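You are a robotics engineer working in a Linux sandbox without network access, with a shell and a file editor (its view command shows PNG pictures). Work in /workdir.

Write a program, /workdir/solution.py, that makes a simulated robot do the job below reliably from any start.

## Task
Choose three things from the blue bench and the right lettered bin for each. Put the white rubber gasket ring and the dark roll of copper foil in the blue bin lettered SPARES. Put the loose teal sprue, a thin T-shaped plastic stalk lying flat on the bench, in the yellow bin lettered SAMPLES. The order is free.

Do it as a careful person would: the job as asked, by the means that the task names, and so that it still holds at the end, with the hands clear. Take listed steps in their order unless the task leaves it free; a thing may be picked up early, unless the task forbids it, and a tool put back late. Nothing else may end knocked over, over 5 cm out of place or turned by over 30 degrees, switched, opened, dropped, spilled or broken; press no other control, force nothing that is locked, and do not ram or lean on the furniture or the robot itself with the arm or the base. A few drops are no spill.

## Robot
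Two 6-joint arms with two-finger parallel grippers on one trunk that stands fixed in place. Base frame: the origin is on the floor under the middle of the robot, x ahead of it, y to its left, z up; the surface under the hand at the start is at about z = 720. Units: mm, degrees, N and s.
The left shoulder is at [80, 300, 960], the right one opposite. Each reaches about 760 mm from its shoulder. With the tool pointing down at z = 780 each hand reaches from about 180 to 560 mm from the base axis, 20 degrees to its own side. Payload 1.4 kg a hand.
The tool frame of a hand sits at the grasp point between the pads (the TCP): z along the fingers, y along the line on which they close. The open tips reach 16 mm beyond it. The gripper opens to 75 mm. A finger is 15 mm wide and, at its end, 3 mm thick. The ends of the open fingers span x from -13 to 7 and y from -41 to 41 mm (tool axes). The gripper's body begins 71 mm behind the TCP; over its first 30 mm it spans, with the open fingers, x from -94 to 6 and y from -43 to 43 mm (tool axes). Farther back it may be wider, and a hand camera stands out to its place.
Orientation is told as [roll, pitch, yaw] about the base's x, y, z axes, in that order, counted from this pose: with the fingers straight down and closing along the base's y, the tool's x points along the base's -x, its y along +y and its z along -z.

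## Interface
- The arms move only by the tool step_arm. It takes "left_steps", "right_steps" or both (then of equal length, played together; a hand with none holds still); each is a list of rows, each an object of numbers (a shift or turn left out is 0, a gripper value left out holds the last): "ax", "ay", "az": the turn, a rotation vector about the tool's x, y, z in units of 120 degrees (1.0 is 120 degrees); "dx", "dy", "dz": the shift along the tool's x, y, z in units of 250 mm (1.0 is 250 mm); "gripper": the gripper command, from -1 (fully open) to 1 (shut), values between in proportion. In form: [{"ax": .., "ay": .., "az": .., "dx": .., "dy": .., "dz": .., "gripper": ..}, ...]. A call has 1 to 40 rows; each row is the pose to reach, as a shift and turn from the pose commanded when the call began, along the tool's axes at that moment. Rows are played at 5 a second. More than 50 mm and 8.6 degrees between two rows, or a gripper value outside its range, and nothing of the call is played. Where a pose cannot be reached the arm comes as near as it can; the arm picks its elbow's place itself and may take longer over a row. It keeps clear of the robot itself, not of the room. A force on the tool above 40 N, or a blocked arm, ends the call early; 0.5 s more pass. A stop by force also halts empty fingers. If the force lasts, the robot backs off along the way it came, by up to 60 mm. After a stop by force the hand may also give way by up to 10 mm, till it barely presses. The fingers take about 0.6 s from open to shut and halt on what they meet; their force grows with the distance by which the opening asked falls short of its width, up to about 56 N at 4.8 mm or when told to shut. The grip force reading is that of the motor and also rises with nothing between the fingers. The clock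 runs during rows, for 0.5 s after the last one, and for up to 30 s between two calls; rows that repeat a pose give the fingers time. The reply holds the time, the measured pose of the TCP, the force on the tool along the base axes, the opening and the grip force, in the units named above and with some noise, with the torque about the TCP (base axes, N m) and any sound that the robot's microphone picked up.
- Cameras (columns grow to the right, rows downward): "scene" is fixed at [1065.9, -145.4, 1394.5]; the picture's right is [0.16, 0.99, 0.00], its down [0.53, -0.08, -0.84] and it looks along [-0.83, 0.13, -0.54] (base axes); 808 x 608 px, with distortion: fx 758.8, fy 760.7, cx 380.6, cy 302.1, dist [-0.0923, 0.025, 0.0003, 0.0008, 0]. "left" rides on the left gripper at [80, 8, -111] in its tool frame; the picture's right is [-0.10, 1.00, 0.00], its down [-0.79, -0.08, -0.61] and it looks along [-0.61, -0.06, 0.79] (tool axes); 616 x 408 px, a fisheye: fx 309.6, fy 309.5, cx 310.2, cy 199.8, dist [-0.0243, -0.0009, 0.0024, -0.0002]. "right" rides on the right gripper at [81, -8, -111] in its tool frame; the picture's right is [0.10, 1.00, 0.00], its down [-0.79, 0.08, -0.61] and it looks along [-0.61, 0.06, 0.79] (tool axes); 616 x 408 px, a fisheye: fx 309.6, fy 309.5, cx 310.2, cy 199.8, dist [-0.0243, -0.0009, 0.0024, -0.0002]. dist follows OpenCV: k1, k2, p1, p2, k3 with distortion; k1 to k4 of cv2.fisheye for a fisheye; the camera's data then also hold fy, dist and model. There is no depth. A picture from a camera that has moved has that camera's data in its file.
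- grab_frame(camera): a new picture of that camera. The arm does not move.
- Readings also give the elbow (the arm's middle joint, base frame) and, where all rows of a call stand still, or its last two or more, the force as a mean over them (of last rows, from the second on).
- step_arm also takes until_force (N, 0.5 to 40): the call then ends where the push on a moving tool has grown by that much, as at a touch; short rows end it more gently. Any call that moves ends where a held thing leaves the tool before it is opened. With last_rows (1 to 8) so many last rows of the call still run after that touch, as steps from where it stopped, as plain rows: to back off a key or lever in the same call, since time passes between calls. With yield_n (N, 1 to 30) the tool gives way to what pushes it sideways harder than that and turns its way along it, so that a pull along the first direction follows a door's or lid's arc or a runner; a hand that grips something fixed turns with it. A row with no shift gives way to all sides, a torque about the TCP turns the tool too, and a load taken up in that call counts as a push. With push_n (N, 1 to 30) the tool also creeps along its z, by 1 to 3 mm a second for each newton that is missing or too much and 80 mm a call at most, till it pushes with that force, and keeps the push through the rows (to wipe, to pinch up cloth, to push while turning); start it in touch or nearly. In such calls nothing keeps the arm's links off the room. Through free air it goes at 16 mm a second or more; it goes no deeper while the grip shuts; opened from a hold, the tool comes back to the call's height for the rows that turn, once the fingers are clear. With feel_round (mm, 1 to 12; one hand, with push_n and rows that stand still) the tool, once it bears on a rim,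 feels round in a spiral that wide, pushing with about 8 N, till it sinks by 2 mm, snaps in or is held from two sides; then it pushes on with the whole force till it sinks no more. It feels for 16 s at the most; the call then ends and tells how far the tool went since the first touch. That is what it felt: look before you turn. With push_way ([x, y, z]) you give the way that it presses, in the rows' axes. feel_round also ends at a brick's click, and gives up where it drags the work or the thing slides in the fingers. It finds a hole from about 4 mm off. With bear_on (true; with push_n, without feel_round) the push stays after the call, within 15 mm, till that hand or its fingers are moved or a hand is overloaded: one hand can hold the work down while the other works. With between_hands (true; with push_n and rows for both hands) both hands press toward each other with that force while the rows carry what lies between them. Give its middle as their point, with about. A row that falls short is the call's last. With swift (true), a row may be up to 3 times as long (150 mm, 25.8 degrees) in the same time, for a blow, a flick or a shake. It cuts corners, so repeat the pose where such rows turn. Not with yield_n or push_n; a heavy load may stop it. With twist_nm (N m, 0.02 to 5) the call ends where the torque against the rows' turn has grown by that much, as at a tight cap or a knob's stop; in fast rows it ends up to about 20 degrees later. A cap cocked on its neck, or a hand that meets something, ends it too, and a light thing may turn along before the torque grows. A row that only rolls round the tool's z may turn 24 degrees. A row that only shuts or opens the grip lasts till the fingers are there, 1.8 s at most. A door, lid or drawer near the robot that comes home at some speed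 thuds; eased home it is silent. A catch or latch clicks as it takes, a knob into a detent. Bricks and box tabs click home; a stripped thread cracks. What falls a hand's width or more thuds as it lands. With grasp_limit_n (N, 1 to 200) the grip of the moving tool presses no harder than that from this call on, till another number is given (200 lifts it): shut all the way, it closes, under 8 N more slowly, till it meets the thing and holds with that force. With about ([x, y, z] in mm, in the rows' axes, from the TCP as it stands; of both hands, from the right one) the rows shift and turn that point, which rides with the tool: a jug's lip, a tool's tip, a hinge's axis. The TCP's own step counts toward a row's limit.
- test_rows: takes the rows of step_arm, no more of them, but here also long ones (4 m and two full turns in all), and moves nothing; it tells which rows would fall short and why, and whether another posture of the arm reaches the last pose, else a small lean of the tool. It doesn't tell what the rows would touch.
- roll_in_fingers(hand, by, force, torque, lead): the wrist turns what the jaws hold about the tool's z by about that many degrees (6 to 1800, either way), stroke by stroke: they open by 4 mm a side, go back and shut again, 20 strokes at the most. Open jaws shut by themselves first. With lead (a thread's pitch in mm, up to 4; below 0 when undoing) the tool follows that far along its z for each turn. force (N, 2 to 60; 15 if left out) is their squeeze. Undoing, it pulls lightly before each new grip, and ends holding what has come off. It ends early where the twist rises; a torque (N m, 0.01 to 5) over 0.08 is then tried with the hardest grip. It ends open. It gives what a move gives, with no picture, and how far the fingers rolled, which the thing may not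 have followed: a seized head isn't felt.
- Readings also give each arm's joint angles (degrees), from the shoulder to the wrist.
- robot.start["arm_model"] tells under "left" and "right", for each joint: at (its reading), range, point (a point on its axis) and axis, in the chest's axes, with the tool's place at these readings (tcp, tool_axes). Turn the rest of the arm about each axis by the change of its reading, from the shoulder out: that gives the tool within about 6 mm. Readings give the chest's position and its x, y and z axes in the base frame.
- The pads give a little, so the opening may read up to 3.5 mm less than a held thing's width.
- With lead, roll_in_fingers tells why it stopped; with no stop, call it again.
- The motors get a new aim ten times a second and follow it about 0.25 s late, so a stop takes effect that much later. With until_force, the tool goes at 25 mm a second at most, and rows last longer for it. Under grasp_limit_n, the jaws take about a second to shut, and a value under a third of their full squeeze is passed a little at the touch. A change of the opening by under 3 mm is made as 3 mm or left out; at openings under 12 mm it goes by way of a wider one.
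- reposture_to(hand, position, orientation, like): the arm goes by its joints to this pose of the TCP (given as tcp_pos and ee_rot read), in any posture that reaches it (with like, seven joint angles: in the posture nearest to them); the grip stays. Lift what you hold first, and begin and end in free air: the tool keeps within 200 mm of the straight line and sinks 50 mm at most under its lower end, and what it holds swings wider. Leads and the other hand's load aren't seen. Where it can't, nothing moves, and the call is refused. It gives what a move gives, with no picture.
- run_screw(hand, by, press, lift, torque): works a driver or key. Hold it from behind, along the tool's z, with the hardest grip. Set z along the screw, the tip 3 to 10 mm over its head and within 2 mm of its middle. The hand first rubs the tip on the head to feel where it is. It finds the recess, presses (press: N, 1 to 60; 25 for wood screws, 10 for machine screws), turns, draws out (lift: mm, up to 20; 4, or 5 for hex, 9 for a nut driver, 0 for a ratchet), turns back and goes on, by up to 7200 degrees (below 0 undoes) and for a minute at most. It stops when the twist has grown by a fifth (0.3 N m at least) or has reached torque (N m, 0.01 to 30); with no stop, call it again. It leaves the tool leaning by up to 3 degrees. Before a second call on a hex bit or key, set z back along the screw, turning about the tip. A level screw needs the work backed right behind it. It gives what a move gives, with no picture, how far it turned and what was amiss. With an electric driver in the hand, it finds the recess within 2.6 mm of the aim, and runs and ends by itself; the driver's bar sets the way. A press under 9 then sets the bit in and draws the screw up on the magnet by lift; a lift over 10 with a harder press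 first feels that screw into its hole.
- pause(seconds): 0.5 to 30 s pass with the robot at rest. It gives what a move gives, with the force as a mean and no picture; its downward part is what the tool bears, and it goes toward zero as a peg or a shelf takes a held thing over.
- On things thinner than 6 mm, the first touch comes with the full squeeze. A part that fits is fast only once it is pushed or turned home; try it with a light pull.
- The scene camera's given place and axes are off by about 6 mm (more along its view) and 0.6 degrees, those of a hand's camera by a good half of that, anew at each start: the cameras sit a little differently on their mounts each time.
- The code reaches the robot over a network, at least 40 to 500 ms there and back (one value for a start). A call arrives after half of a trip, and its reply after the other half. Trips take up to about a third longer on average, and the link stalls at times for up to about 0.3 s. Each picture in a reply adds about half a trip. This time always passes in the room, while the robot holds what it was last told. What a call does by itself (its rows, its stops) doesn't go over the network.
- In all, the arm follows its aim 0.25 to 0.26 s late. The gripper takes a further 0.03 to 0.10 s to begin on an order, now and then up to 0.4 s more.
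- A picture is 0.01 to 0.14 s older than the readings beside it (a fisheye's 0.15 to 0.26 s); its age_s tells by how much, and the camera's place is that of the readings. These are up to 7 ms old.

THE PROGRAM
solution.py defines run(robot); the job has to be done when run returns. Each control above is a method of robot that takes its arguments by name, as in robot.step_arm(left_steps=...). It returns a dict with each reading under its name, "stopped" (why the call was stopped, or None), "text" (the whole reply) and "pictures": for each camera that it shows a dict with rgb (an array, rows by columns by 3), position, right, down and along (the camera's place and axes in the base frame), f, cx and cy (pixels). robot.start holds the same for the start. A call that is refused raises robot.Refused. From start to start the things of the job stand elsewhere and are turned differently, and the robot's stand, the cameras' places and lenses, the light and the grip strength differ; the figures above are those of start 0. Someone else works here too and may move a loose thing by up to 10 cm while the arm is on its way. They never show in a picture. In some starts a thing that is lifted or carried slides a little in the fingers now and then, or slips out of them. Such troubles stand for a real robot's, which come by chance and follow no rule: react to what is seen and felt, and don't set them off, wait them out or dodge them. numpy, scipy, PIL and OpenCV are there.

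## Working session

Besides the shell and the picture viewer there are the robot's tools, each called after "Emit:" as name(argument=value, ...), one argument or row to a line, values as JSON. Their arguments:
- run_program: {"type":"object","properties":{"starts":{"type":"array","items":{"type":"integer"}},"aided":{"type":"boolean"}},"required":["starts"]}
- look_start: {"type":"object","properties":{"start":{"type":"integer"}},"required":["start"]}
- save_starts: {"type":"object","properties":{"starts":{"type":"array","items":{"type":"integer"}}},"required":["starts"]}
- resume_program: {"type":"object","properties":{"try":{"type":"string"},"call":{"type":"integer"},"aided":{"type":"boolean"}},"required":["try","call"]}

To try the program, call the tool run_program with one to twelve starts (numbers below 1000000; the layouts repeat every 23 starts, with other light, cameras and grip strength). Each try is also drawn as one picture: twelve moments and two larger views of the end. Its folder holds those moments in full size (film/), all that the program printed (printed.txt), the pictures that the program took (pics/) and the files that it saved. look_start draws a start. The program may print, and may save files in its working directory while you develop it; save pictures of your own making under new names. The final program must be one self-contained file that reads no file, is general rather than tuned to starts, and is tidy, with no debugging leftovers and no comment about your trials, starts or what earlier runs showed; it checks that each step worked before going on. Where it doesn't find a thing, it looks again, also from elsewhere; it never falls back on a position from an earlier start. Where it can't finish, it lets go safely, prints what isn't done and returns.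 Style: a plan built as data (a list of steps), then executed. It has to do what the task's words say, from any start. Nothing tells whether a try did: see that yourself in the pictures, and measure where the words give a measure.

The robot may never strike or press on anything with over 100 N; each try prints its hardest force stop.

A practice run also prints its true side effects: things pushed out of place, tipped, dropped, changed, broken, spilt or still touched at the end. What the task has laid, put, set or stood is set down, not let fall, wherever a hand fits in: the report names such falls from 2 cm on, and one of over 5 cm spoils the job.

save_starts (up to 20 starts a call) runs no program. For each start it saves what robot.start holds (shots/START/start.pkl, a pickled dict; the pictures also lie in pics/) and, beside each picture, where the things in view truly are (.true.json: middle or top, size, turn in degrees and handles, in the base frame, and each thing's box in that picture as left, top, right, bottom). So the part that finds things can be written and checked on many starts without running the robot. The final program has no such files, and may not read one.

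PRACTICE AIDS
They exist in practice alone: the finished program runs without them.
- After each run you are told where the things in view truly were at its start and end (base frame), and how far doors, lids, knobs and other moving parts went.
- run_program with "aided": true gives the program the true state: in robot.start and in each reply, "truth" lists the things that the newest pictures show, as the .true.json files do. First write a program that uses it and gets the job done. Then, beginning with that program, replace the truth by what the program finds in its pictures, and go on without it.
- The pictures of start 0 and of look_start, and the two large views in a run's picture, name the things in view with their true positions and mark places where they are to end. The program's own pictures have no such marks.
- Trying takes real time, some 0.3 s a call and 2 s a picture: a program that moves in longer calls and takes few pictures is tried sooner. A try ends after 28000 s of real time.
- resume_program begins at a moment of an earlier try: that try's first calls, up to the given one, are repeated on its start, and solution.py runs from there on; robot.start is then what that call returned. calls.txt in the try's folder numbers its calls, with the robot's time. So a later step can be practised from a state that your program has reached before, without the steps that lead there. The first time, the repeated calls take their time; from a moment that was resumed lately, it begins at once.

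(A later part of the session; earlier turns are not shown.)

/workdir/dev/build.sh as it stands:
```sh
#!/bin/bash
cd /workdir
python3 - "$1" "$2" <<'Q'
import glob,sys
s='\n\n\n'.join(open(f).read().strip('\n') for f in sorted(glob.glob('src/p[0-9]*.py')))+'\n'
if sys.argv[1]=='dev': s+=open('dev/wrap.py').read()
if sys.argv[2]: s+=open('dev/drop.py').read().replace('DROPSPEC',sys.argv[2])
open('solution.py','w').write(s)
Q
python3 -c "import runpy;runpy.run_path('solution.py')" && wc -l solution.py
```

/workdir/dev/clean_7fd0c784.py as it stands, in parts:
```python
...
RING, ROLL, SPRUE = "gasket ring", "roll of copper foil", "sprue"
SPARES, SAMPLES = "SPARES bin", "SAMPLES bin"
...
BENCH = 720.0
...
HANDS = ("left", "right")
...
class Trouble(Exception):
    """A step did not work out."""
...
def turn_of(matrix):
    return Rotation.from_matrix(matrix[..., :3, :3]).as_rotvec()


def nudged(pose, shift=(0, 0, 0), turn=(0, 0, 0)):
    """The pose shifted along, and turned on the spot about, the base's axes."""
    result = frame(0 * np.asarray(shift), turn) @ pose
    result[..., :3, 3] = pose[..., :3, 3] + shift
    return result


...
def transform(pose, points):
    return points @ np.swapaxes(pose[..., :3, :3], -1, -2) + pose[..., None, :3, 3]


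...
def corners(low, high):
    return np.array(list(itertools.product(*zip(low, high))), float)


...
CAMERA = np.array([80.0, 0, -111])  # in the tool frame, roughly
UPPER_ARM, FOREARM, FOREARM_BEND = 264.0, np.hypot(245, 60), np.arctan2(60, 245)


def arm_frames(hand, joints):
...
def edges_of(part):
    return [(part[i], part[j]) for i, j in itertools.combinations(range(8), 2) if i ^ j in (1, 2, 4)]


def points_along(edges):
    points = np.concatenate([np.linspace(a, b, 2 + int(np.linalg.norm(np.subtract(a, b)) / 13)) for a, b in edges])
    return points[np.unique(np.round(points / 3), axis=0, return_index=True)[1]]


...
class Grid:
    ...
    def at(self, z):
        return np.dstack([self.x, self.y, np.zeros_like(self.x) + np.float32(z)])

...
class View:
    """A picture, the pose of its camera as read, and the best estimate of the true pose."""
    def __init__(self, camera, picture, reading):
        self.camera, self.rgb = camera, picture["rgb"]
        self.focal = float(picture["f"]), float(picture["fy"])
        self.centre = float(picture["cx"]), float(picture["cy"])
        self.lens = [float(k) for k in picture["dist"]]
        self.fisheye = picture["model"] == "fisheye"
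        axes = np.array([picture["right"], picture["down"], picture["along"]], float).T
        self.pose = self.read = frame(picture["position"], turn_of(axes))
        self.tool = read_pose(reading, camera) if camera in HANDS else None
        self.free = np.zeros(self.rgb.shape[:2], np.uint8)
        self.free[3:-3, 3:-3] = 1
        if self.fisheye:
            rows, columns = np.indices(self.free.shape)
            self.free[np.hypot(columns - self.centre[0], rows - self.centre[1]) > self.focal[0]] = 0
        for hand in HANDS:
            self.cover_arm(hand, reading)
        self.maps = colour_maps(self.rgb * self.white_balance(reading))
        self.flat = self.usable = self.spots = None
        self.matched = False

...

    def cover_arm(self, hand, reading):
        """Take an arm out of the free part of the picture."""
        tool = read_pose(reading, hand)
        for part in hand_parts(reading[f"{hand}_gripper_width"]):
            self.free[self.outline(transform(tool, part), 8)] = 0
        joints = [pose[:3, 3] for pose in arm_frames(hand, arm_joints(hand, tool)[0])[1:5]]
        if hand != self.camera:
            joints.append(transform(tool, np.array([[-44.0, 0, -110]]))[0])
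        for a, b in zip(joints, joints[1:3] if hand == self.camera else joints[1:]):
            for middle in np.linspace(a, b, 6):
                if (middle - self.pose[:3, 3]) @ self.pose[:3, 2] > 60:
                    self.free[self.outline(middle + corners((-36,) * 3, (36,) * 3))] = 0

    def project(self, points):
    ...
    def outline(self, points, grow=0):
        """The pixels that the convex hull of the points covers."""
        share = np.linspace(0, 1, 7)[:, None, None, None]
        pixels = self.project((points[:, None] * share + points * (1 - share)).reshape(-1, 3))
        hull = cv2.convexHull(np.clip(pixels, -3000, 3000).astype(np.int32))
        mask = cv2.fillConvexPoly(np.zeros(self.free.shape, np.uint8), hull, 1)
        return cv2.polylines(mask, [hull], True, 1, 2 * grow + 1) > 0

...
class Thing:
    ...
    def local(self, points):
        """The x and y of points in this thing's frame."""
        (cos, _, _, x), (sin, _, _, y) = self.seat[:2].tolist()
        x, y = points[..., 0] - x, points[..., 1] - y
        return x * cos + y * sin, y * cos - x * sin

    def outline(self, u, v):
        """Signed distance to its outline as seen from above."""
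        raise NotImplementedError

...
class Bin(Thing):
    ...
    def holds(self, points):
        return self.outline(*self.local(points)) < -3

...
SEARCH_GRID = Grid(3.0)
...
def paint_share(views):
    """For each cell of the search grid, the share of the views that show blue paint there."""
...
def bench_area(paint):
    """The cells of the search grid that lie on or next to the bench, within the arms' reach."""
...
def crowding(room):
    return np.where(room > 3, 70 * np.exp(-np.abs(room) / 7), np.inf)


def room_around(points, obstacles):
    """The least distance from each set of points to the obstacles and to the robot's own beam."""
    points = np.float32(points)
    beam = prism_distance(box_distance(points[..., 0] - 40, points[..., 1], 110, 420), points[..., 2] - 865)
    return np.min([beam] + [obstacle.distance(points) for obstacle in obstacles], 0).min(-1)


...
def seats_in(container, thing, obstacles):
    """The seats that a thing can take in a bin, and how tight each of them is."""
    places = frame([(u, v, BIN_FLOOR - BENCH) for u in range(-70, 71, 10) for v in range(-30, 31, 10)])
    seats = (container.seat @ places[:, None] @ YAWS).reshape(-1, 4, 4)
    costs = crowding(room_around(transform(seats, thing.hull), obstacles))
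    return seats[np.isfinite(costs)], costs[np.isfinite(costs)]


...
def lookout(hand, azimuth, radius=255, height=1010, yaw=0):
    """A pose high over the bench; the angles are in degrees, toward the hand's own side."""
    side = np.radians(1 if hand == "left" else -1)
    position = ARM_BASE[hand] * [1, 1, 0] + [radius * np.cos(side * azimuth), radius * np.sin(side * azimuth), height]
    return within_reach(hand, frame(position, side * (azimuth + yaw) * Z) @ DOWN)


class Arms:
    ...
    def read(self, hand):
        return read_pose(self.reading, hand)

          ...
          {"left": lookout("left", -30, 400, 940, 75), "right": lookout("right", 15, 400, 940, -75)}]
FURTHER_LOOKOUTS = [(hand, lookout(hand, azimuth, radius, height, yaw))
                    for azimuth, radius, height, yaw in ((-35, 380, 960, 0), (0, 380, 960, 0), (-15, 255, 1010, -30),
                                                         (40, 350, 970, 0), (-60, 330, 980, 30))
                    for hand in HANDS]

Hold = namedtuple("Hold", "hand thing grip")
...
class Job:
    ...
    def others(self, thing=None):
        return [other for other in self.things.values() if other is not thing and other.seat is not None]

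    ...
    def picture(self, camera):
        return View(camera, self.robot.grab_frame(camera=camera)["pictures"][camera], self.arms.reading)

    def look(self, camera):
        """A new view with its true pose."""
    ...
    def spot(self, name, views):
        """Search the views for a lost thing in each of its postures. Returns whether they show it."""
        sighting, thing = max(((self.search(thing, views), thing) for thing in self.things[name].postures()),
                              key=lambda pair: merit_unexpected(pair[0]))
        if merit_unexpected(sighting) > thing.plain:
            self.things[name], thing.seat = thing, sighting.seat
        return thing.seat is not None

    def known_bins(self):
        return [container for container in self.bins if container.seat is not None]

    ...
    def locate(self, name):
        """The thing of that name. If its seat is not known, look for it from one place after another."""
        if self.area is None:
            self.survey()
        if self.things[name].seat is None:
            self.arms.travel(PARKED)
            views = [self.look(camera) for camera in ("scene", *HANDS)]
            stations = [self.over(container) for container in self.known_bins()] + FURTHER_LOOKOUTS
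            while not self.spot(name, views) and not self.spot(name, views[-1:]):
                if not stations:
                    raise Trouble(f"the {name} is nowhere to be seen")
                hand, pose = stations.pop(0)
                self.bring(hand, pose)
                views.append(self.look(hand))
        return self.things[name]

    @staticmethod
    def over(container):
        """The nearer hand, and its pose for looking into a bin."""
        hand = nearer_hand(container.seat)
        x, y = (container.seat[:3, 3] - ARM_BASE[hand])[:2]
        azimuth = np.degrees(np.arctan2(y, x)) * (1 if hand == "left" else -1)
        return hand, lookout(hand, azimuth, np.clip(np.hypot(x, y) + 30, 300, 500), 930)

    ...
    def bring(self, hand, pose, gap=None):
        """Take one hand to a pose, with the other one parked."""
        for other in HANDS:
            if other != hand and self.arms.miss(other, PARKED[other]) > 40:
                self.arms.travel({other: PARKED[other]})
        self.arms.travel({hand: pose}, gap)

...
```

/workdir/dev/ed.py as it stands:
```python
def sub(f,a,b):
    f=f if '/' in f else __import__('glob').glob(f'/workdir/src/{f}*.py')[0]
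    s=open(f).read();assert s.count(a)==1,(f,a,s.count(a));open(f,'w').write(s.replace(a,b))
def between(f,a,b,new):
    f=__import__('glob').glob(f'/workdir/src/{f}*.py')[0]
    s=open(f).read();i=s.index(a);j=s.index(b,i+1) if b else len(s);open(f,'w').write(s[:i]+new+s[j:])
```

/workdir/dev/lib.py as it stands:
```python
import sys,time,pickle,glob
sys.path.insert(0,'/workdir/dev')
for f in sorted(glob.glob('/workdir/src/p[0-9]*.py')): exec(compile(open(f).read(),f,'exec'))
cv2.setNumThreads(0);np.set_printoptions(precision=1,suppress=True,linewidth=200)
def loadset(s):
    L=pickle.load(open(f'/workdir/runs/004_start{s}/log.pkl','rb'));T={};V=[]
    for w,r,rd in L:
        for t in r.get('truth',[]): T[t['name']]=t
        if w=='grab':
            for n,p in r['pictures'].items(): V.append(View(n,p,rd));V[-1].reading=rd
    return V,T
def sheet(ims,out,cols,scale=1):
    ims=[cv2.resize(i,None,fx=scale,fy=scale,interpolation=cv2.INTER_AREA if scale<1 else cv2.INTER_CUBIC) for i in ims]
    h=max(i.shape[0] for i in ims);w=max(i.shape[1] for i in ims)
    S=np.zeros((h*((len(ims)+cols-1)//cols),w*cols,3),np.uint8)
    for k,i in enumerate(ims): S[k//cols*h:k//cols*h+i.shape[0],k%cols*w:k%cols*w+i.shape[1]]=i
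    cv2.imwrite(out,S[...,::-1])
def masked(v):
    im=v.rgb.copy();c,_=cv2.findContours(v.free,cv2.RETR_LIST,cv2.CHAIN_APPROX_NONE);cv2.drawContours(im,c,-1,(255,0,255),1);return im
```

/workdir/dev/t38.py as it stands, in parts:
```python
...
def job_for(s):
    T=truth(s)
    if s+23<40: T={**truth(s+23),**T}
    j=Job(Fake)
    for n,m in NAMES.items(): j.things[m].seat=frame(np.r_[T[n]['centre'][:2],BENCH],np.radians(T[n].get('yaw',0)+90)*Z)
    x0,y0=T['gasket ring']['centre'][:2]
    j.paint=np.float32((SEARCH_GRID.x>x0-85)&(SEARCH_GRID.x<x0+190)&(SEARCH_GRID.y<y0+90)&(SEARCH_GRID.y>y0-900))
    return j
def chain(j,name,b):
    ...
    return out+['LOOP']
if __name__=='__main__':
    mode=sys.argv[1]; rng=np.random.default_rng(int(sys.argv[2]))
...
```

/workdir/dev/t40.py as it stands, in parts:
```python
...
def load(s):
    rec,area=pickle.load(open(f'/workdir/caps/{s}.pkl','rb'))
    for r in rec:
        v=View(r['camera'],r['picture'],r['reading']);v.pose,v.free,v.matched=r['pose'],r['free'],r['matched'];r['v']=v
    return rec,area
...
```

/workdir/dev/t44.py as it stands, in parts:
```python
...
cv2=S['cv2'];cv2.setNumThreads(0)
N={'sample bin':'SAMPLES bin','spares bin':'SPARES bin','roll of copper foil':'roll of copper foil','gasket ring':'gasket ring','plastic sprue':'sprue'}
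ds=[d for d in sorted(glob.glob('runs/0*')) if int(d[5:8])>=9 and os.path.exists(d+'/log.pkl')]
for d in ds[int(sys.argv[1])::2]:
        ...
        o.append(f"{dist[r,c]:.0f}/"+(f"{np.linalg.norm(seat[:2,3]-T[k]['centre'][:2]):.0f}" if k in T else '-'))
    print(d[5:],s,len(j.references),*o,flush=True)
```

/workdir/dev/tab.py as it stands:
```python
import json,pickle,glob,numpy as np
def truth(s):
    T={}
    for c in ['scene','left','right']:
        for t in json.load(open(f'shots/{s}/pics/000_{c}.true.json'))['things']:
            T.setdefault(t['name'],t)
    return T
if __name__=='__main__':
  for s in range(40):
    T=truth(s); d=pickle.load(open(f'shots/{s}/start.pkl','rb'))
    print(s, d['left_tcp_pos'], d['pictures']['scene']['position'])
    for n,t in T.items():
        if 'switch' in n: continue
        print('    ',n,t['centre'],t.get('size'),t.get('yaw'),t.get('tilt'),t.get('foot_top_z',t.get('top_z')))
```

View /workdir/view/a.png

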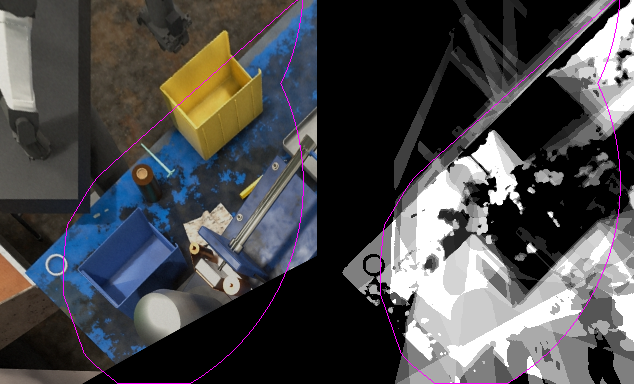

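```bash
cd /workdir && python3 - <<'E'
import sys;sys.path.insert(0,'dev')
from ed import *
sub('p1','''UPPER_ARM, FOREARM, FOREARM_BEND = 264.0, np.hypot(245, 60), np.arctan2(60, 245)
''','''UPPER_ARM, FOREARM, FOREARM_BEND = 264.0, np.hypot(245, 60), np.arctan2(60, 245)
BEAM = [corners((-70, y, 810), (150, y + 70, 865)) for y in range(-420, 420, 70)]  # it bears the arms
''')
sub('p2','''        for hand in HANDS:
            self.cover_arm(hand, reading)
''','''        for hand in HANDS:
            self.cover_arm(hand, reading)
        for part in BEAM:
            self.cover(part)
''')
sub('p2','''                if (middle - self.pose[:3, 3]) @ self.pose[:3, 2] > 60:
                    self.free[self.outline(middle + corners((-36,) * 3, (36,) * 3))] = 0
''','''                self.cover(middle + corners((-36,) * 3, (36,) * 3))
''')
sub('p2','''    def cover_arm(self, hand, reading):
        """Take an arm out of the free part of the picture."""
''','''    def cover(self, part):
        """Take a convex part of the robot out of the free part of the picture."""
        if (part.mean(0) - self.pose[:3, 3]) @ self.pose[:3, 2] > 60:
            self.free[self.outline(part)] = 0

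    def cover_arm(self, hand, reading):
''')
sub('p6','''FURTHER_LOOKOUTS = [(hand, lookout(hand, azimuth, radius, height, yaw))
                    for azimuth, radius, height, yaw in ((-35, 380, 960, 0), (0, 380, 960, 0), (-15, 255, 1010, -30),
                                                         (40, 350, 970, 0), (-60, 330, 980, 30))
                    for hand in HANDS]
''','''FURTHER_LOOKOUTS = [(hand, lookout(hand, azimuth, radius, height, yaw))
                    for azimuth, radius, height, yaw in ((85, 290, 1010, 0), (-35, 380, 960, 0), (0, 380, 960, 0),
                                                         (-15, 255, 1010, -30), (40, 350, 970, 0), (-60, 330, 980, 30))
                    for hand in HANDS]
''')
sub('p6','''            stations = [self.over(container) for container in self.known_bins()] + FURTHER_LOOKOUTS
            while not self.spot(name, views) and not self.spot(name, views[-1:]):
                if not stations:
                    raise Trouble(f"the {name} is nowhere to be seen")
                hand, pose = stations.pop(0)
                self.bring(hand, pose)
                views.append(self.look(hand))
        return self.things[name]
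''','''            stations = [self.over(container) for container in self.known_bins()]
            stations += [(hand, pose) for hand, pose in FURTHER_LOOKOUTS if self.by_the_bench(pose)]
            while not self.spot(name, views) and not self.spot(name, views[-1:]):
                if not stations:
                    raise Trouble(f"the {name} is nowhere to be seen")
                hand, pose = stations.pop(0)
                self.bring(hand, pose)
                views.append(self.look(hand))
                self.area |= bench_area(paint_share(views))
        return self.things[name]

    def by_the_bench(self, pose):
        return np.hypot(SEARCH_GRID.x - pose[0, 3], SEARCH_GRID.y - pose[1, 3])[self.area].min() < 110
''')
E
dev/build.sh && sed -i "s/    print(d\[5:\],s,len(j.references),\*o,flush=True)/    print(d[5:],s,len(j.references),*o,flush=True);pickle.dump((j.paint,{n:t.seat for n,t in j.things.items()}),open(f'caps\/paint{d[5:]}.pkl','wb'))/; s/int(d\[5:8\])>=9 /int(d[5:8])>=16 /" dev/t44.py && cat > dev/t46.py <<'E'
exec(open('/workdir/dev/lib.py').read())
L=pickle.load(open('runs/025_start2019/log.pkl','rb'));ims=[];rd=L[0][2]
for i,(n,k,r) in enumerate(L[:24]):
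    if n=='step_arm': rd=r
    if n=='grab_frame' and i in (7,9,12,15,16,17): ims.append(cv2.resize(masked(View(k['camera'],r['pictures'][k['camera']],rd)),(462,306),interpolation=cv2.INTER_AREA))
sheet(ims,'view/a.png',3)
E
python3 dev/t46.py
```

```text
1487 solution.py
```

View /workdir/view/a.png

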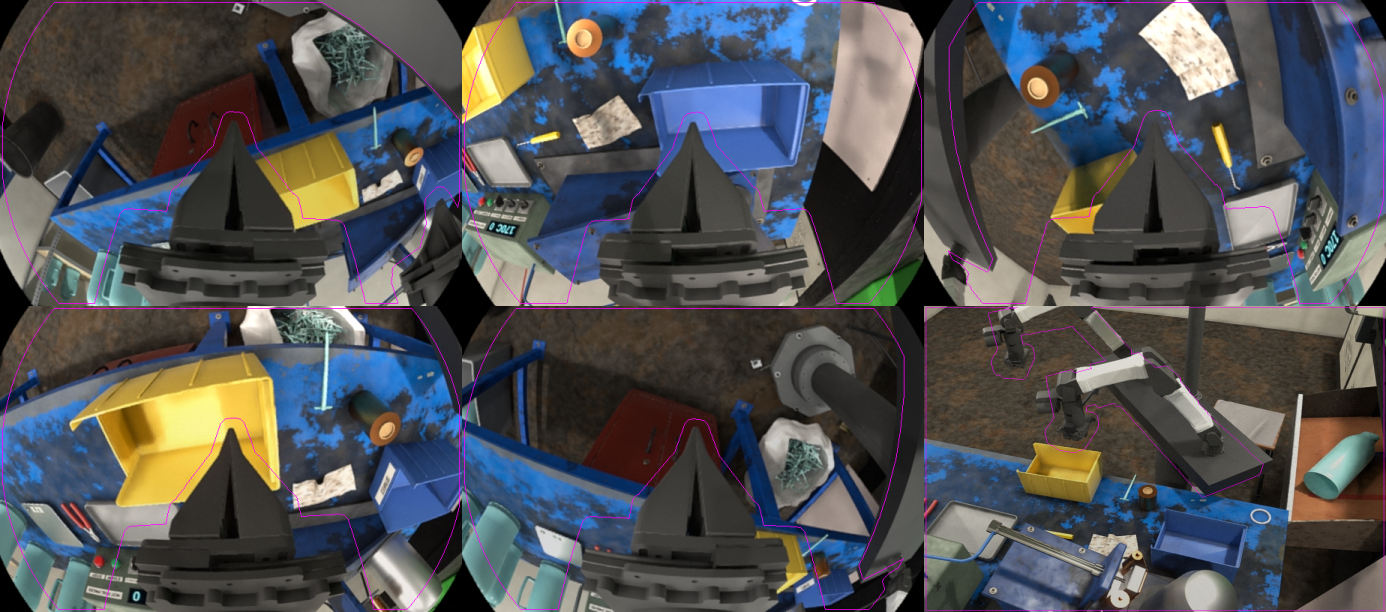

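```bash
cd /workdir; (python3 dev/t44.py 0 > o1 2>&1 & python3 dev/t44.py 1 > o2 2>&1; wait); sort o1 o2 | sed 's/_start/ /' | paste - -
```

```text
Still running in the background as job /tmp/bash_jobs.1000/71766dad3fdf (pid 17840).
```

```bash
cd /workdir && sort o1 o2 | sed 's/_start/ /' | paste - -
```

```text
016 225 18 10 107/3 286/2 139/4 91/8 76/4	016 226 19 11 183/4 219/12 195/8 84/13 69/7
016 227 20 11 159/3 174/1 177/2 90/4 69/2	016 228 21 11 150/13 141/8 193/12 93/8 69/10
017 1000 11 11 171/17 162/7 159/9 87/5 78/10	017 1001 12 11 93/1 144/1 135/1 93/1 77/2
017 1002 13 11 147/5 210/8 183/5 93/8 66/7	017 1003 14 11 114/6 170/10 173/6 90/12 69/9
017 1004 15 11 90/6 150/6 175/7 90/6 72/4	017 1005 16 11 171/4 201/4 191/5 87/6 69/3
017 1006 17 11 132/6 214/4 182/5 90/3 69/7	017 1007 18 10 110/6 296/4 145/4 95/4 80/4
018 1008 19 11 183/6 222/14 193/10 84/15 69/8	018 1009 20 11 159/4 174/0 177/2 87/2 72/3
018 1010 21 11 150/14 141/8 194/11 93/6 69/10	018 1011 22 11 150/6 205/3 126/5 90/3 69/7
018 1012 0 11 135/5 189/5 218/5 87/4 75/3	018 1013 1 11 162/6 178/3 72/4 90/4 69/6
018 1014 2 11 141/15 138/7 136/10 93/3 73/12	018 1015 3 11 141/0 138/3 157/1 90/3 73/4
019 230 0 11 134/6 192/5 219/5 87/4 72/4	019 233 3 11 138/2 138/4 156/1 90/4 72/4
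019 236 6 11 300/20 240/7 243/11 101/7 164/13	019 239 9 11 121/6 192/12 183/9 84/14 63/10
019 242 12 11 93/1 144/1 135/2 96/1 81/1	019 245 15 11 87/5 150/4 171/5 93/5 72/3
020 231 1 11 162/6 176/5 72/5 93/5 68/7	020 234 4 11 123/5 243/13 192/9 84/15 69/6
020 237 7 11 120/8 234/9 195/6 89/7 66/5	020 240 10 11 132/11 150/9 113/9 92/6 66/11
020 243 13 11 150/2 213/4 183/1 90/5 69/4	020 246 16 11 171/6 198/7 194/8 87/7 69/4
020 249 19 11 186/9 223/17 195/14 84/19 69/11	020 252 22 11 146/8 205/4 124/6 90/5 66/8
022 2003 2 11 219/17 203/9 135/11 110/7 216/13	025 2019 18 11 112/3 292/3 147/4 97/8 84/3
```

```bash
cd /workdir && dev/build.sh dev && cat >> solution.py <<'E'

_init = View.__init__
def _blind(self, camera, *a):
    _init(self, camera, *a)
    if camera == "scene": self.cover(corners((-80, 440, 720), (110, 680, 730)))
View.__init__ = _blind
E
```

```text
1556 solution.py
```

Emit:
run_program(
  starts=[248,271,294],
  aided=true,
)

```text
start 248: the program ran to its end; ended at 485 s after 207 calls; force stops 0; side effects: none; picture: runs/026_start248/film.png
truly, at the start (base frame, mm): gasket ring middle [28.0, 545.0, 723.0]; spares bin middle [288.0, 580.0, 782.0], turned 44.0 degrees; roll of copper foil middle [310.0, 327.0, 762.0], turned -59.0 degrees; plastic sprue middle [323.0, 228.0, 723.0], turned -45.0 degrees; sample bin middle [508.0, 105.0, 782.0], turned 48.0 degrees; white rag middle [483.0, 429.0, 724.0], its own corners [[434.0, 497.0, 728.0], [567.0, 425.0, 722.0], [515.0, 359.0, 724.0], [403.0, 421.0, 723.0]], 91% lying open; gasket pick middle [643.0, 286.0, 728.0], turned -41.0 degrees; heated die of the foil press middle [560.0, 684.0, 977.0], slid to -0.0 (shut 0.0, open 56.0)
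truly, at the end (base frame, mm): gasket ring middle [322.0, 521.0, 727.0]; spares bin middle [289.0, 580.0, 782.0], turned 45.0 degrees; roll of copper foil middle [288.0, 601.0, 766.0], turned -59.0 degrees; plastic sprue middle [531.0, 59.0, 727.0], turned -47.0 degrees; sample bin middle [563.0, 31.0, 782.0], turned 51.0 degrees; white rag middle [483.0, 429.0, 724.0], its own corners [[434.0, 497.0, 728.0], [567.0, 425.0, 722.0], [515.0, 359.0, 724.0], [403.0, 421.0, 723.0]], 91% lying open; heated die of the foil press middle [560.0, 684.0, 977.0], slid to -0.0 (shut 0.0, open 56.0); gasket pick middle [643.0, 286.0, 728.0], turned -41.0 degrees
truly, parts that move: heated die of the foil press slides from 0 (shut) to 56 (open) mm: -0 at the start, -0 to -0 on the way, -0 at the end; power switch of the foil press turns from 0 (shut) to 90 (open) degrees: 90 at the start, 90 to 90 on the way, 90 at the end
Trying again, as the SAMPLES bin moved
Trying again, as something is in the way of the left hand
Trying again, as something is in the way of the left hand
Trying again, as something is in the way of the left hand
Trying again, as something is in the way of the left hand
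Trying again, as something is in the way of the left hand
Trying again, as something is in the way of the left hand
Trying again, as something is in the way of the left hand
Not done: stow sprue SAMPLES bin: too many attempts

start 271: the program ran to its end; ended at 281 s after 120 calls; force stops 0; side effects: none; picture: runs/026_start271/film.png
truly, at the start (base frame, mm): gasket ring middle [28.0, 545.0, 723.0]; spares bin middle [288.0, 580.0, 782.0], turned 44.0 degrees; roll of copper foil middle [310.0, 327.0, 762.0], turned -59.0 degrees; plastic sprue middle [323.0, 228.0, 723.0], turned -45.0 degrees; sample bin middle [508.0, 105.0, 782.0], turned 48.0 degrees; white rag middle [483.0, 429.0, 724.0], its own corners [[434.0, 497.0, 728.0], [567.0, 425.0, 722.0], [515.0, 359.0, 724.0], [403.0, 421.0, 723.0]], 91% lying open; gasket pick middle [643.0, 286.0, 728.0], turned -41.0 degrees; heated die of the foil press middle [560.0, 684.0, 977.0], slid to -0.0 (shut 0.0, open 56.0)
truly, at the end (base frame, mm): gasket ring middle [323.0, 521.0, 727.0]; spares bin middle [289.0, 580.0, 782.0], turned 44.0 degrees; roll of copper foil middle [288.0, 602.0, 766.0], turned -59.0 degrees; plastic sprue middle [517.0, 84.0, 727.0], turned -131.0 degrees; sample bin middle [507.0, 104.0, 782.0], turned 48.0 degrees; white rag middle [483.0, 429.0, 724.0], its own corners [[434.0, 497.0, 728.0], [567.0, 425.0, 722.0], [515.0, 359.0, 724.0], [403.0, 421.0, 723.0]], 91% lying open; heated die of the foil press middle [560.0, 684.0, 977.0], slid to -0.0 (shut 0.0, open 56.0); gasket pick middle [643.0, 286.0, 728.0], turned -41.0 degrees
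truly, parts that move: heated die of the foil press slides from 0 (shut) to 56 (open) mm: -0 at the start, -0 to -0 on the way, -0 at the end; power switch of the foil press turns from 0 (shut) to 90 (open) degrees: 90 at the start, 90 to 90 on the way, 90 at the end; heat switch of the foil press turns from 0 (shut) to 90 (open) degrees: 90 at the start, 90 to 90 on the way, 90 at the end; left red cupboard door turns from 0 (shut) to 105 (open) degrees: 0 at the start, 0 to 0 on the way, 0 at the end

start 294: the program ran to its end; ended at 283 s after 120 calls; force stops 0; side effects: none; picture: runs/026_start294/film.png
truly, at the start (base frame, mm): gasket ring middle [28.0, 545.0, 723.0]; spares bin middle [288.0, 580.0, 782.0], turned 44.0 degrees; roll of copper foil middle [310.0, 327.0, 762.0], turned -59.0 degrees; plastic sprue middle [323.0, 228.0, 723.0], turned -45.0 degrees; sample bin middle [508.0, 105.0, 782.0], turned 48.0 degrees; white rag middle [483.0, 429.0, 724.0], its own corners [[434.0, 497.0, 728.0], [567.0, 425.0, 722.0], [515.0, 359.0, 724.0], [403.0, 421.0, 723.0]], 91% lying open; gasket pick middle [643.0, 286.0, 728.0], turned -41.0 degrees; heated die of the foil press middle [560.0, 684.0, 977.0], slid to -0.0 (shut 0.0, open 56.0)
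truly, at the end (base frame, mm): gasket ring middle [322.0, 521.0, 727.0]; spares bin middle [289.0, 580.0, 782.0], turned 44.0 degrees; roll of copper foil middle [288.0, 603.0, 766.0], turned -59.0 degrees; plastic sprue middle [516.0, 79.0, 727.0], turned -132.0 degrees; sample bin middle [506.0, 102.0, 782.0], turned 48.0 degrees; white rag middle [483.0, 429.0, 724.0], its own corners [[434.0, 497.0, 728.0], [567.0, 425.0, 722.0], [515.0, 359.0, 724.0], [403.0, 421.0, 723.0]], 91% lying open; heated die of the foil press middle [560.0, 684.0, 977.0], slid to -0.0 (shut 0.0, open 56.0); gasket pick middle [643.0, 286.0, 728.0], turned -41.0 degrees
truly, parts that move: heated die of the foil press slides from 0 (shut) to 56 (open) mm: -0 at the start, -0 to -0 on the way, -0 at the end; power switch of the foil press turns from 0 (shut) to 90 (open) degrees: 90 at the start, 90 to 90 on the way, 90 at the end; heat switch of the foil press turns from 0 (shut) to 90 (open) degrees: 90 at the start, 90 to 90 on the way, 90 at the end; left red cupboard door turns from 0 (shut) to 105 (open) degrees: 0 at the start, 0 to 0 on the way, 0 at the end
```

```bash
cd /workdir && for s in 248 271 294; do echo == $s; sed -n '/SURVEY sprue/,/PLAN roll/p' runs/026_start$s/out.txt | grep -E "view|search gasket|PLAN|Not done|Trying" | cut -c1-110 | head -22; done
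```

```text
== 248
 21   view left ok surprise at tcp [ 0.1 -0.3 -0.  -0.   0.   0. ] chi 0
 22   view right ok surprise at tcp [-0.1  0.1  0.   0.   0.   0.1] chi 0
      search gasket ring 3 0.11/1.50 [509.7 397.4 720.    0. ]
      search gasket ring 1 0.08/0.69 [564.8 -27.2 720.    0. ]
 24   view left ok surprise at tcp [ 1.   0.4 -2.5  0.1  0.   0.2] chi 2
      search gasket ring 4 0.11/1.50 [509.7 397.4 720.    0. ]
      search gasket ring 1 0.01/1.00 [749.2 193.8 720.    0. ]
 26   view left ok surprise at tcp [ 1.3 -1.  -1.6 -0.4 -0.3 -0.1] chi 4
      search gasket ring 5 0.10/2.50 [510.2 397.5 720.    0. ]
      search gasket ring 1 0.13/0.84 [457.3 432.9 720.    0. ]
 28   view left ok surprise at tcp [ 1.1 -1.2 -0.3 -0.3 -0.3  0. ] chi 2
      search gasket ring 6 1.00/0.69 [ 20.9 546.9 720.    0. ]
   PLAN gasket ring left cost 30 lean -10 tilt 0 from [ 48.8 554.7 737.1] to [335.2 543.5 741.1] seat [314.7 5
 30   view left ok surprise at tcp [ 0.6 -0.3 -0.  -0.1 -0.1 -0. ] chi 0
Trying again, as the SAMPLES bin moved
   PLAN gasket ring left cost 30 lean -10 tilt 0 from [ 48.8 554.7 737.1] to [335.2 543.5 741.1] seat [314.7 5
 33   view left ok surprise at tcp [ 0.2  0.1 -0.   0.  -0.   0. ] chi 0
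 39   view left ok surprise at tcp [ 0.5 -1.3 -0.2 -0.3 -0.1  0.1] chi 1
 42   view left ok surprise at tcp [ 0.2 -1.2 -0.  -0.2 -0.  -0. ] chi 1
 46   view left ok surprise at tcp [ 0.3 -0.1 -0.  -0.  -0.1  0. ] chi 0
 57   view left UNMATCHED surprise at tcp [0. 0. 0. 0. 0. 0.] chi 0
   PLAN roll of copper foil left cost 15 lean 24 tilt 0 from [305.7 326.5 788.8] to [277.9 598.9 792.8] seat [
== 271
 22   view left ok surprise at tcp [ 0.3 -0.2  0.1 -0.  -0.1  0. ] chi 0
 23   view right ok surprise at tcp [ 0.  -0.   0.  -0.  -0.   0.1] chi 0
      search gasket ring 3 0.09/1.47 [509.1 396.8 720.    0. ]
      search gasket ring 1 0.08/0.69 [562.8 -27.2 720.    0. ]
 25   view left ok surprise at tcp [-0.2  1.4 -2.3  0.3  0.3  0.2] chi 2
      search gasket ring 4 0.11/1.56 [445.5 454.7 720.    0. ]
      search gasket ring 1 0.01/1.00 [ 742.3 -254.2  720.     0. ]
 27   view left ok surprise at tcp [ 1.2 -1.5 -1.7 -0.5 -0.2 -0.1] chi 4
      search gasket ring 5 0.10/2.09 [445.7 454.6 720.    0. ]
      search gasket ring 1 0.13/0.78 [456.9 431.2 720.    0. ]
 29   view left ok surprise at tcp [ 1.2 -1.4 -1.2 -0.5 -0.2 -0.3] chi 3
      search gasket ring 6 0.99/0.59 [ 22.5 545.6 720.    0. ]
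   PLAN gasket ring left cost 30 lean -10 tilt 0 from [ 50.4 553.4 737.1] to [335.2 541.2 741.1] seat [314.8 5
 31   view left ok surprise at tcp [ 1.   0.5 -0.4  0.1 -0.2 -0.1] chi 1
 37   view left ok surprise at tcp [ 0.5 -0.6 -0.6 -0.3 -0.   0. ] chi 1
 40   view left ok surprise at tcp [ 0.6 -0.5  0.1 -0.2 -0.1 -0. ] chi 1
 44   view left ok surprise at tcp [ 0.2 -0.8 -0.1 -0.2 -0.   0.1] chi 0
 55   view left UNMATCHED surprise at tcp [0. 0. 0. 0. 0. 0.] chi 0
   PLAN roll of copper foil left cost 15 lean 24 tilt 0 from [305.  325.9 788.8] to [277.9 596.7 792.8] seat [
== 294
 22   view left ok surprise at tcp [ 0.2  0.1 -0.1  0.1 -0.   0. ] chi 0
 23   view right ok surprise at tcp [ 0.1  0.1  0.1  0.  -0.   0. ] chi 0
      search gasket ring 3 0.10/1.56 [507.4 392.1 720.    0. ]
      search gasket ring 1 0.09/0.69 [555.  -26.4 720.    0. ]
 25   view left ok surprise at tcp [-0.6  0.7 -2.2  0.2  0.3  0.2] chi 1
      search gasket ring 4 0.10/1.56 [507.4 392.1 720.    0. ]
      search gasket ring 1 0.01/0.88 [ 680.9 -153.9  720.     0. ]
 27   view left ok surprise at tcp [ 0.9 -1.2 -1.9 -0.4 -0.1 -0.2] chi 3
      search gasket ring 5 0.10/1.69 [435.4 436.4 720.    0. ]
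      search gasket ring 1 0.13/0.84 [455.6 428.3 720.    0. ]
 29   view left ok surprise at tcp [ 0.7 -0.9 -0.7 -0.3 -0.1 -0.1] chi 1
      search gasket ring 6 1.00/0.69 [ 23.2 545.4 720.    0. ]
   PLAN gasket ring left cost 30 lean -10 tilt 0 from [ 51.2 553.2 737.1] to [335.6 538.8 741.1] seat [315.1 5
 31   view left ok surprise at tcp [ 0.4  0.4 -0.3  0.1 -0.1 -0. ] chi 0
 37   view left ok surprise at tcp [ 0.1 -0.7 -0.5 -0.2  0.   0.1] chi 0
 40   view left ok surprise at tcp [ 0.3 -0.8 -0.1 -0.2 -0.  -0. ] chi 0
 44   view left ok surprise at tcp [ 0.5 -0.2 -0.1 -0.1 -0.1  0.1] chi 0
 55   view left UNMATCHED surprise at tcp [0. 0. 0. 0. 0. 0.] chi 0
   PLAN roll of copper foil left cost 15 lean 24 tilt 0 from [303.6 324.  788.8] to [278.4 594.4 792.8] seat [
```

```bash
cd /workdir; sed -n '/PLAN sprue/,$p' runs/026_start248/out.txt | grep -vE "refine|view" | cut -c1-150 | sed -n '1p;20,44p'; echo ...; sed -n '/too many/,$p' runs/026_start248/out.txt | grep -E "PLAN|TRUTH|Trying|Not" | cut -c1-150 | head -20
```

```text
   PLAN sprue left cost 101 lean 10 tilt 0 from [315.2 223.5 736.5] to [510.6  41.5 740.5] seat [516.   47.6 724.   48.5]
      TRUTH plastic sprue [517.0, 44.0, 863.0] -41.0 91
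100 238.7 l n 7 at[509.2  42.1 878.6] lag[ 2.5  1.1 10.9  0.7 -0.1  0.1] F[0.2, -0.2, 1.4] w5.6 g26.2   
        miss [-1.4  0.6 -3.4 -0.8 -1.5  0.2]
      TRUTH plastic sprue [519.0, 43.0, 841.0] -41.0 81
101 240.9 l n 6 at[511.3  40.  855.7] lag[ 1.9  2.6 -3.   1.1  0.7  0. ] F[-7.6, 4.8, 4.1] w5.6 g26.6   
        miss [ 0.7 -1.5 13.7 -0.9 -1.7  0.1]
      TRUTH plastic sprue [518.0, 44.0, 772.0] -26.0 48
      TRUTH sample bin [566.0, 32.0, 782.0] 49.0 0
102 243.5 l n 8 at[511.2  41.1 788.8] lag[ 1.2  2.9 10.2  0.8 -0.2  0.1] F[-3.4, 3.2, 1.3] w5.6 g26.1   
        miss [  0.7  -0.3 -13.2  -0.2  -0.   -0.1]
103 245.4 l n 4 at[511.9  40.8 786.4] lag[ -0.    3.7 -14.4   1.4   0.6   0.2] F[-6.4, 4.1, 8.2] w5.6 g26.4   
        miss [ 1.3 -0.6 24.4 -0.5 -0.8 -0.1]
Trying again, as something is in the way of the left hand
      TRUTH plastic sprue [522.0, 43.0, 892.0] -26.0 52
104 249.8 l n16 at[514.5  42.1 909.9] lag[ 2.4 -0.5 27.3 -0.5 -1.5  0.1] F[-0.2, 1.0, -2.2] w5.6 g25.7   
        miss [  2.6   1.3 -24.6   0.6  -0.    0.2]
      TRUTH plastic sprue [524.0, 41.0, 924.0] -26.0 53
105 251.2 l n 2 at[515.6  40.6 941.5] lag[ 1.5  1.2 23.5 -0.3 -1.2  0. ] F[9.7, -5.8, 3.8] w5.6 g26.4   
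        miss [ 1.2 -1.6  3.6 -1.2 -2.   0.1]
      TRUTH plastic sprue [519.0, 42.0, 919.0] -26.0 52
106 253.5 l n 6 at[511.3  42.  935.6] lag[-0.5 -0.4  9.6  0.2  0.6 -0. ] F[-0.5, 0.7, 2.0] w5.6 g25.1   
      TRUTH plastic sprue [513.0, 44.0, 860.0] -26.0 50
109 257.3 l n 8 at[506.4  42.  876.9] lag[ 2.7 -0.2 10.7  0.2 -0.3  0. ] F[-3.9, 2.2, 0.6] w5.6 g26.2   
        miss [-4.1  0.5 -5.1 -0.3  0.3 -0. ]
      TRUTH plastic sprue [518.0, 41.0, 827.0] -26.0 49
...
Not done: stow sprue SAMPLES bin: too many attempts
      TRUTH plastic sprue [491.0, 492.0, 902.0] -23.0 51
      TRUTH plastic sprue [142.0, 725.0, 901.0] -17.0 48
      TRUTH plastic sprue [144.0, 729.0, 864.0] -18.0 50
      TRUTH plastic sprue [143.0, 727.0, 817.0] -18.0 50
      TRUTH plastic sprue [143.0, 728.0, 776.0] -18.0 50
      TRUTH plastic sprue [141.0, 721.0, 753.0] -29.0 61
      TRUTH plastic sprue [142.0, 725.0, 752.0] -29.0 62
      TRUTH plastic sprue [138.0, 719.0, 723.0] -30.0 90
   PLAN sprue left cost 100 lean 10 tilt 0 from [124.7 721.7 736.5] to [510.6  41.5 740.5] seat [516.   47.6 724.   48.5]
      TRUTH plastic sprue [142.0, 725.0, 891.0] -30.0 90
      TRUTH plastic sprue [142.0, 726.0, 920.0] -30.0 91
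      TRUTH plastic sprue [490.0, 486.0, 928.0] -36.0 93
      TRUTH plastic sprue [513.0, 36.0, 921.0] -42.0 93
      TRUTH plastic sprue [512.0, 40.0, 870.0] -41.0 93
      TRUTH plastic sprue [513.0, 39.0, 843.0] -42.0 84
      TRUTH plastic sprue [515.0, 41.0, 787.0] -30.0 48
      TRUTH plastic sprue [516.0, 41.0, 770.0] -30.0 48
      TRUTH plastic sprue [531.0, 59.0, 727.0] -47.0 90
```

```bash
cd /workdir && grep -E "(refine|search) SAMPLES" runs/026_start248/out.txt | cut -c1-120 | head -9; cat dev/pic.py | head -12; python3 dev/pic.py 248 98 99 2>&1 | tail -1
```

```text
      search SAMPLES bin 10 0.77/6.39 [506.  103.9 720.  138.9]
      refine SAMPLES bin ['l', 's'] 0.22/1.00 [501.8  86.7 720.  138.7] shift [ -4.1 -17.2   0.   -0.3]
      search SAMPLES bin 2 0.70/0.84 [566.7  29.4 720.  138.5]
      refine SAMPLES bin ['l', 's'] 0.72/0.84 [566.9  29.2 720.  138.4] shift [ 0.2 -0.2  0.  -0.1]
      refine SAMPLES bin ['l', 's'] 0.72/0.84 [567.   29.2 720.  138.4] shift [ 0.3 -0.2  0.  -0.1]
      refine SAMPLES bin ['l', 's'] 0.71/1.24 [566.9  30.3 720.  138.3] shift [ 0.1  0.8  0.  -0.2]
      refine SAMPLES bin ['l', 's'] 0.72/0.84 [567.   29.2 720.  138.4] shift [ 0.3 -0.2  0.  -0.1]
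      refine SAMPLES bin ['l', 's'] 0.72/1.68 [566.7  31.3 720.  139. ] shift [-0.   1.8  0.   0.5]
      refine SAMPLES bin ['l', 's'] 0.66/1.47 [566.4  31.7 720.  139.7] shift [-0.3  2.2  0.   1.2]
# pic.py start call [call...] : sheet of the pictures taken at those calls in the latest run of that start
import pickle,glob,sys,numpy as np,cv2
d=sorted(glob.glob(f'/workdir/runs/*_start{sys.argv[1]}'))[-1]
L=pickle.load(open(d+'/log.pkl','rb'))
ims=[]
for n in sys.argv[2:]:
    for cam,p in L[int(n)-1][2]['pictures'].items():
        im=cv2.resize(np.ascontiguousarray(p['rgb'][...,::-1]),(616,408),interpolation=cv2.INTER_AREA)
        cv2.putText(im,f'{n} {cam}',(5,18),0,.6,(0,255,255),2); ims.append(im)
k=2 if len(ims)<=4 else 3
while len(ims)%k: ims.append(0*ims[0])
cv2.imwrite('/workdir/view/a.png',np.vstack([np.hstack(ims[i:i+k]) for i in range(0,len(ims),k)]))
```

View /workdir/view/a.png

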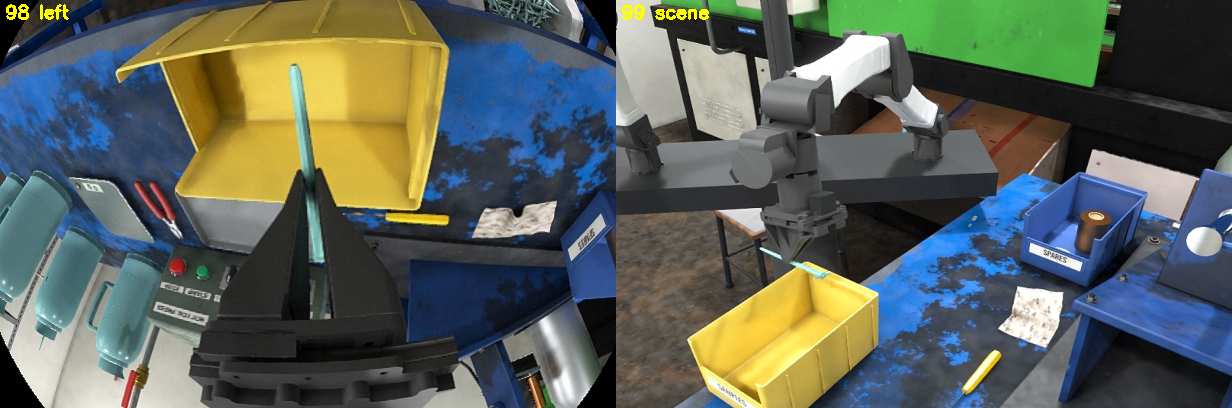

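```bash
cd /workdir && python3 - <<'E'
import sys;sys.path.insert(0,'dev')
from ed import *
sub('p4','''    costs = crowding(room_around(transform(seats, thing.hull), obstacles))
    return seats[np.isfinite(costs)], costs[np.isfinite(costs)]
''','''    hulls = transform(seats, thing.hull)
    costs = crowding(room_around(hulls, obstacles))
    fitting = np.isfinite(costs) & container.holds(hulls).all(1)
    return seats[fitting], costs[fitting]
''')
E
cat > dev/t47.py <<'E'
# planner Monte Carlo with a bin displaced: t47.py part count
exec(open('/workdir/dev/t38.py').read().split("if __name__")[0])
part=int(sys.argv[1]);bad=tot=0
for s in range(23)[part::2]:
    rng=np.random.default_rng(s);res=[]
    for k in range(int(sys.argv[2])):
        for b,names in ((SAMPLES,[SPRUE]),(SPARES,[RING,ROLL])):
            j=job_for(s);sp=j.things[SPRUE].seat;inv=np.linalg.inv(sp)
            loc=transform(inv,SEARCH_GRID.at(BENCH).reshape(-1,3)).reshape(SEARCH_GRID.x.shape+(3,))
            j.paint=np.float32((loc[...,0]>-50)&(loc[...,0]<200)&(loc[...,1]<500)&(loc[...,1]>-500))
            B=j.things[b];home=B.seat
            for _ in range(500):
                a=rng.uniform(0,6.3);B.seat=nudged(home,rng.uniform(60,100)*np.array([np.cos(a),np.sin(a),0]),rng.normal()*.06*Z)
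                h=transform(inv@B.seat,B.hull);edge=transform(B.seat,points_along(edges_of(corners((-117,-75,0),(117,75,5)))))
                if h[:,0].min()>-75 and h[:,0].max()<300 and h[:,1].max()<520 and min(o.outline(*o.local(edge)).min() for o in j.others(B))>8 and not any(B.holds(o.seat[:3,3]) for o in j.others(B)): break
            else: continue
            if b==SAMPLES: j.things[RING].seat=j.things[ROLL].seat=None
            for n in names:
                c=chain(j,n,b);tot+=1
                if c[-1] in('NONE','LOOP'): bad+=1;res.append(f"[{n[:4]} {' > '.join(c)} at {B.seat[0,3]:.0f},{B.seat[1,3]:.0f},{np.degrees(turn_of(B.seat)[2]):.0f}]")
                else: res.append('.' if len(c)==1 else '2')
    print(s,*res,flush=True)
print('bad',bad,'of',tot)
E
(timeout 570 python3 dev/t47.py 0 4 > o1 2>&1 & timeout 570 python3 dev/t47.py 1 4 > o2 2>&1; wait); cat o1 o2 | cut -c1-300
```

```text
0 . . . . . . . . . . . .
2 . . . . . . . . . . . .
4 . . . . . . . . . . . .
6 . . . . . . . . . . . .
8 . . . . . . . . . . . .
10 . . . . . . . . . . . .
12 . . . . . . . . . . . .
14 . . . . . . . . . . . .
16 . . . . . . . . . . . .
1 . . . . . . . . . . . .
3 . . . . . . . . . . . .
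5 . . . . . . . . . . . .
7 . . . . . . . . . . . .
9 . . . . . . . . . . . .
11 . . . . . . . . . . . .
13 . . . . . . . . . . . .
15 . . . . . . . . . . . .
17 . . . . . . . . . . . .
```

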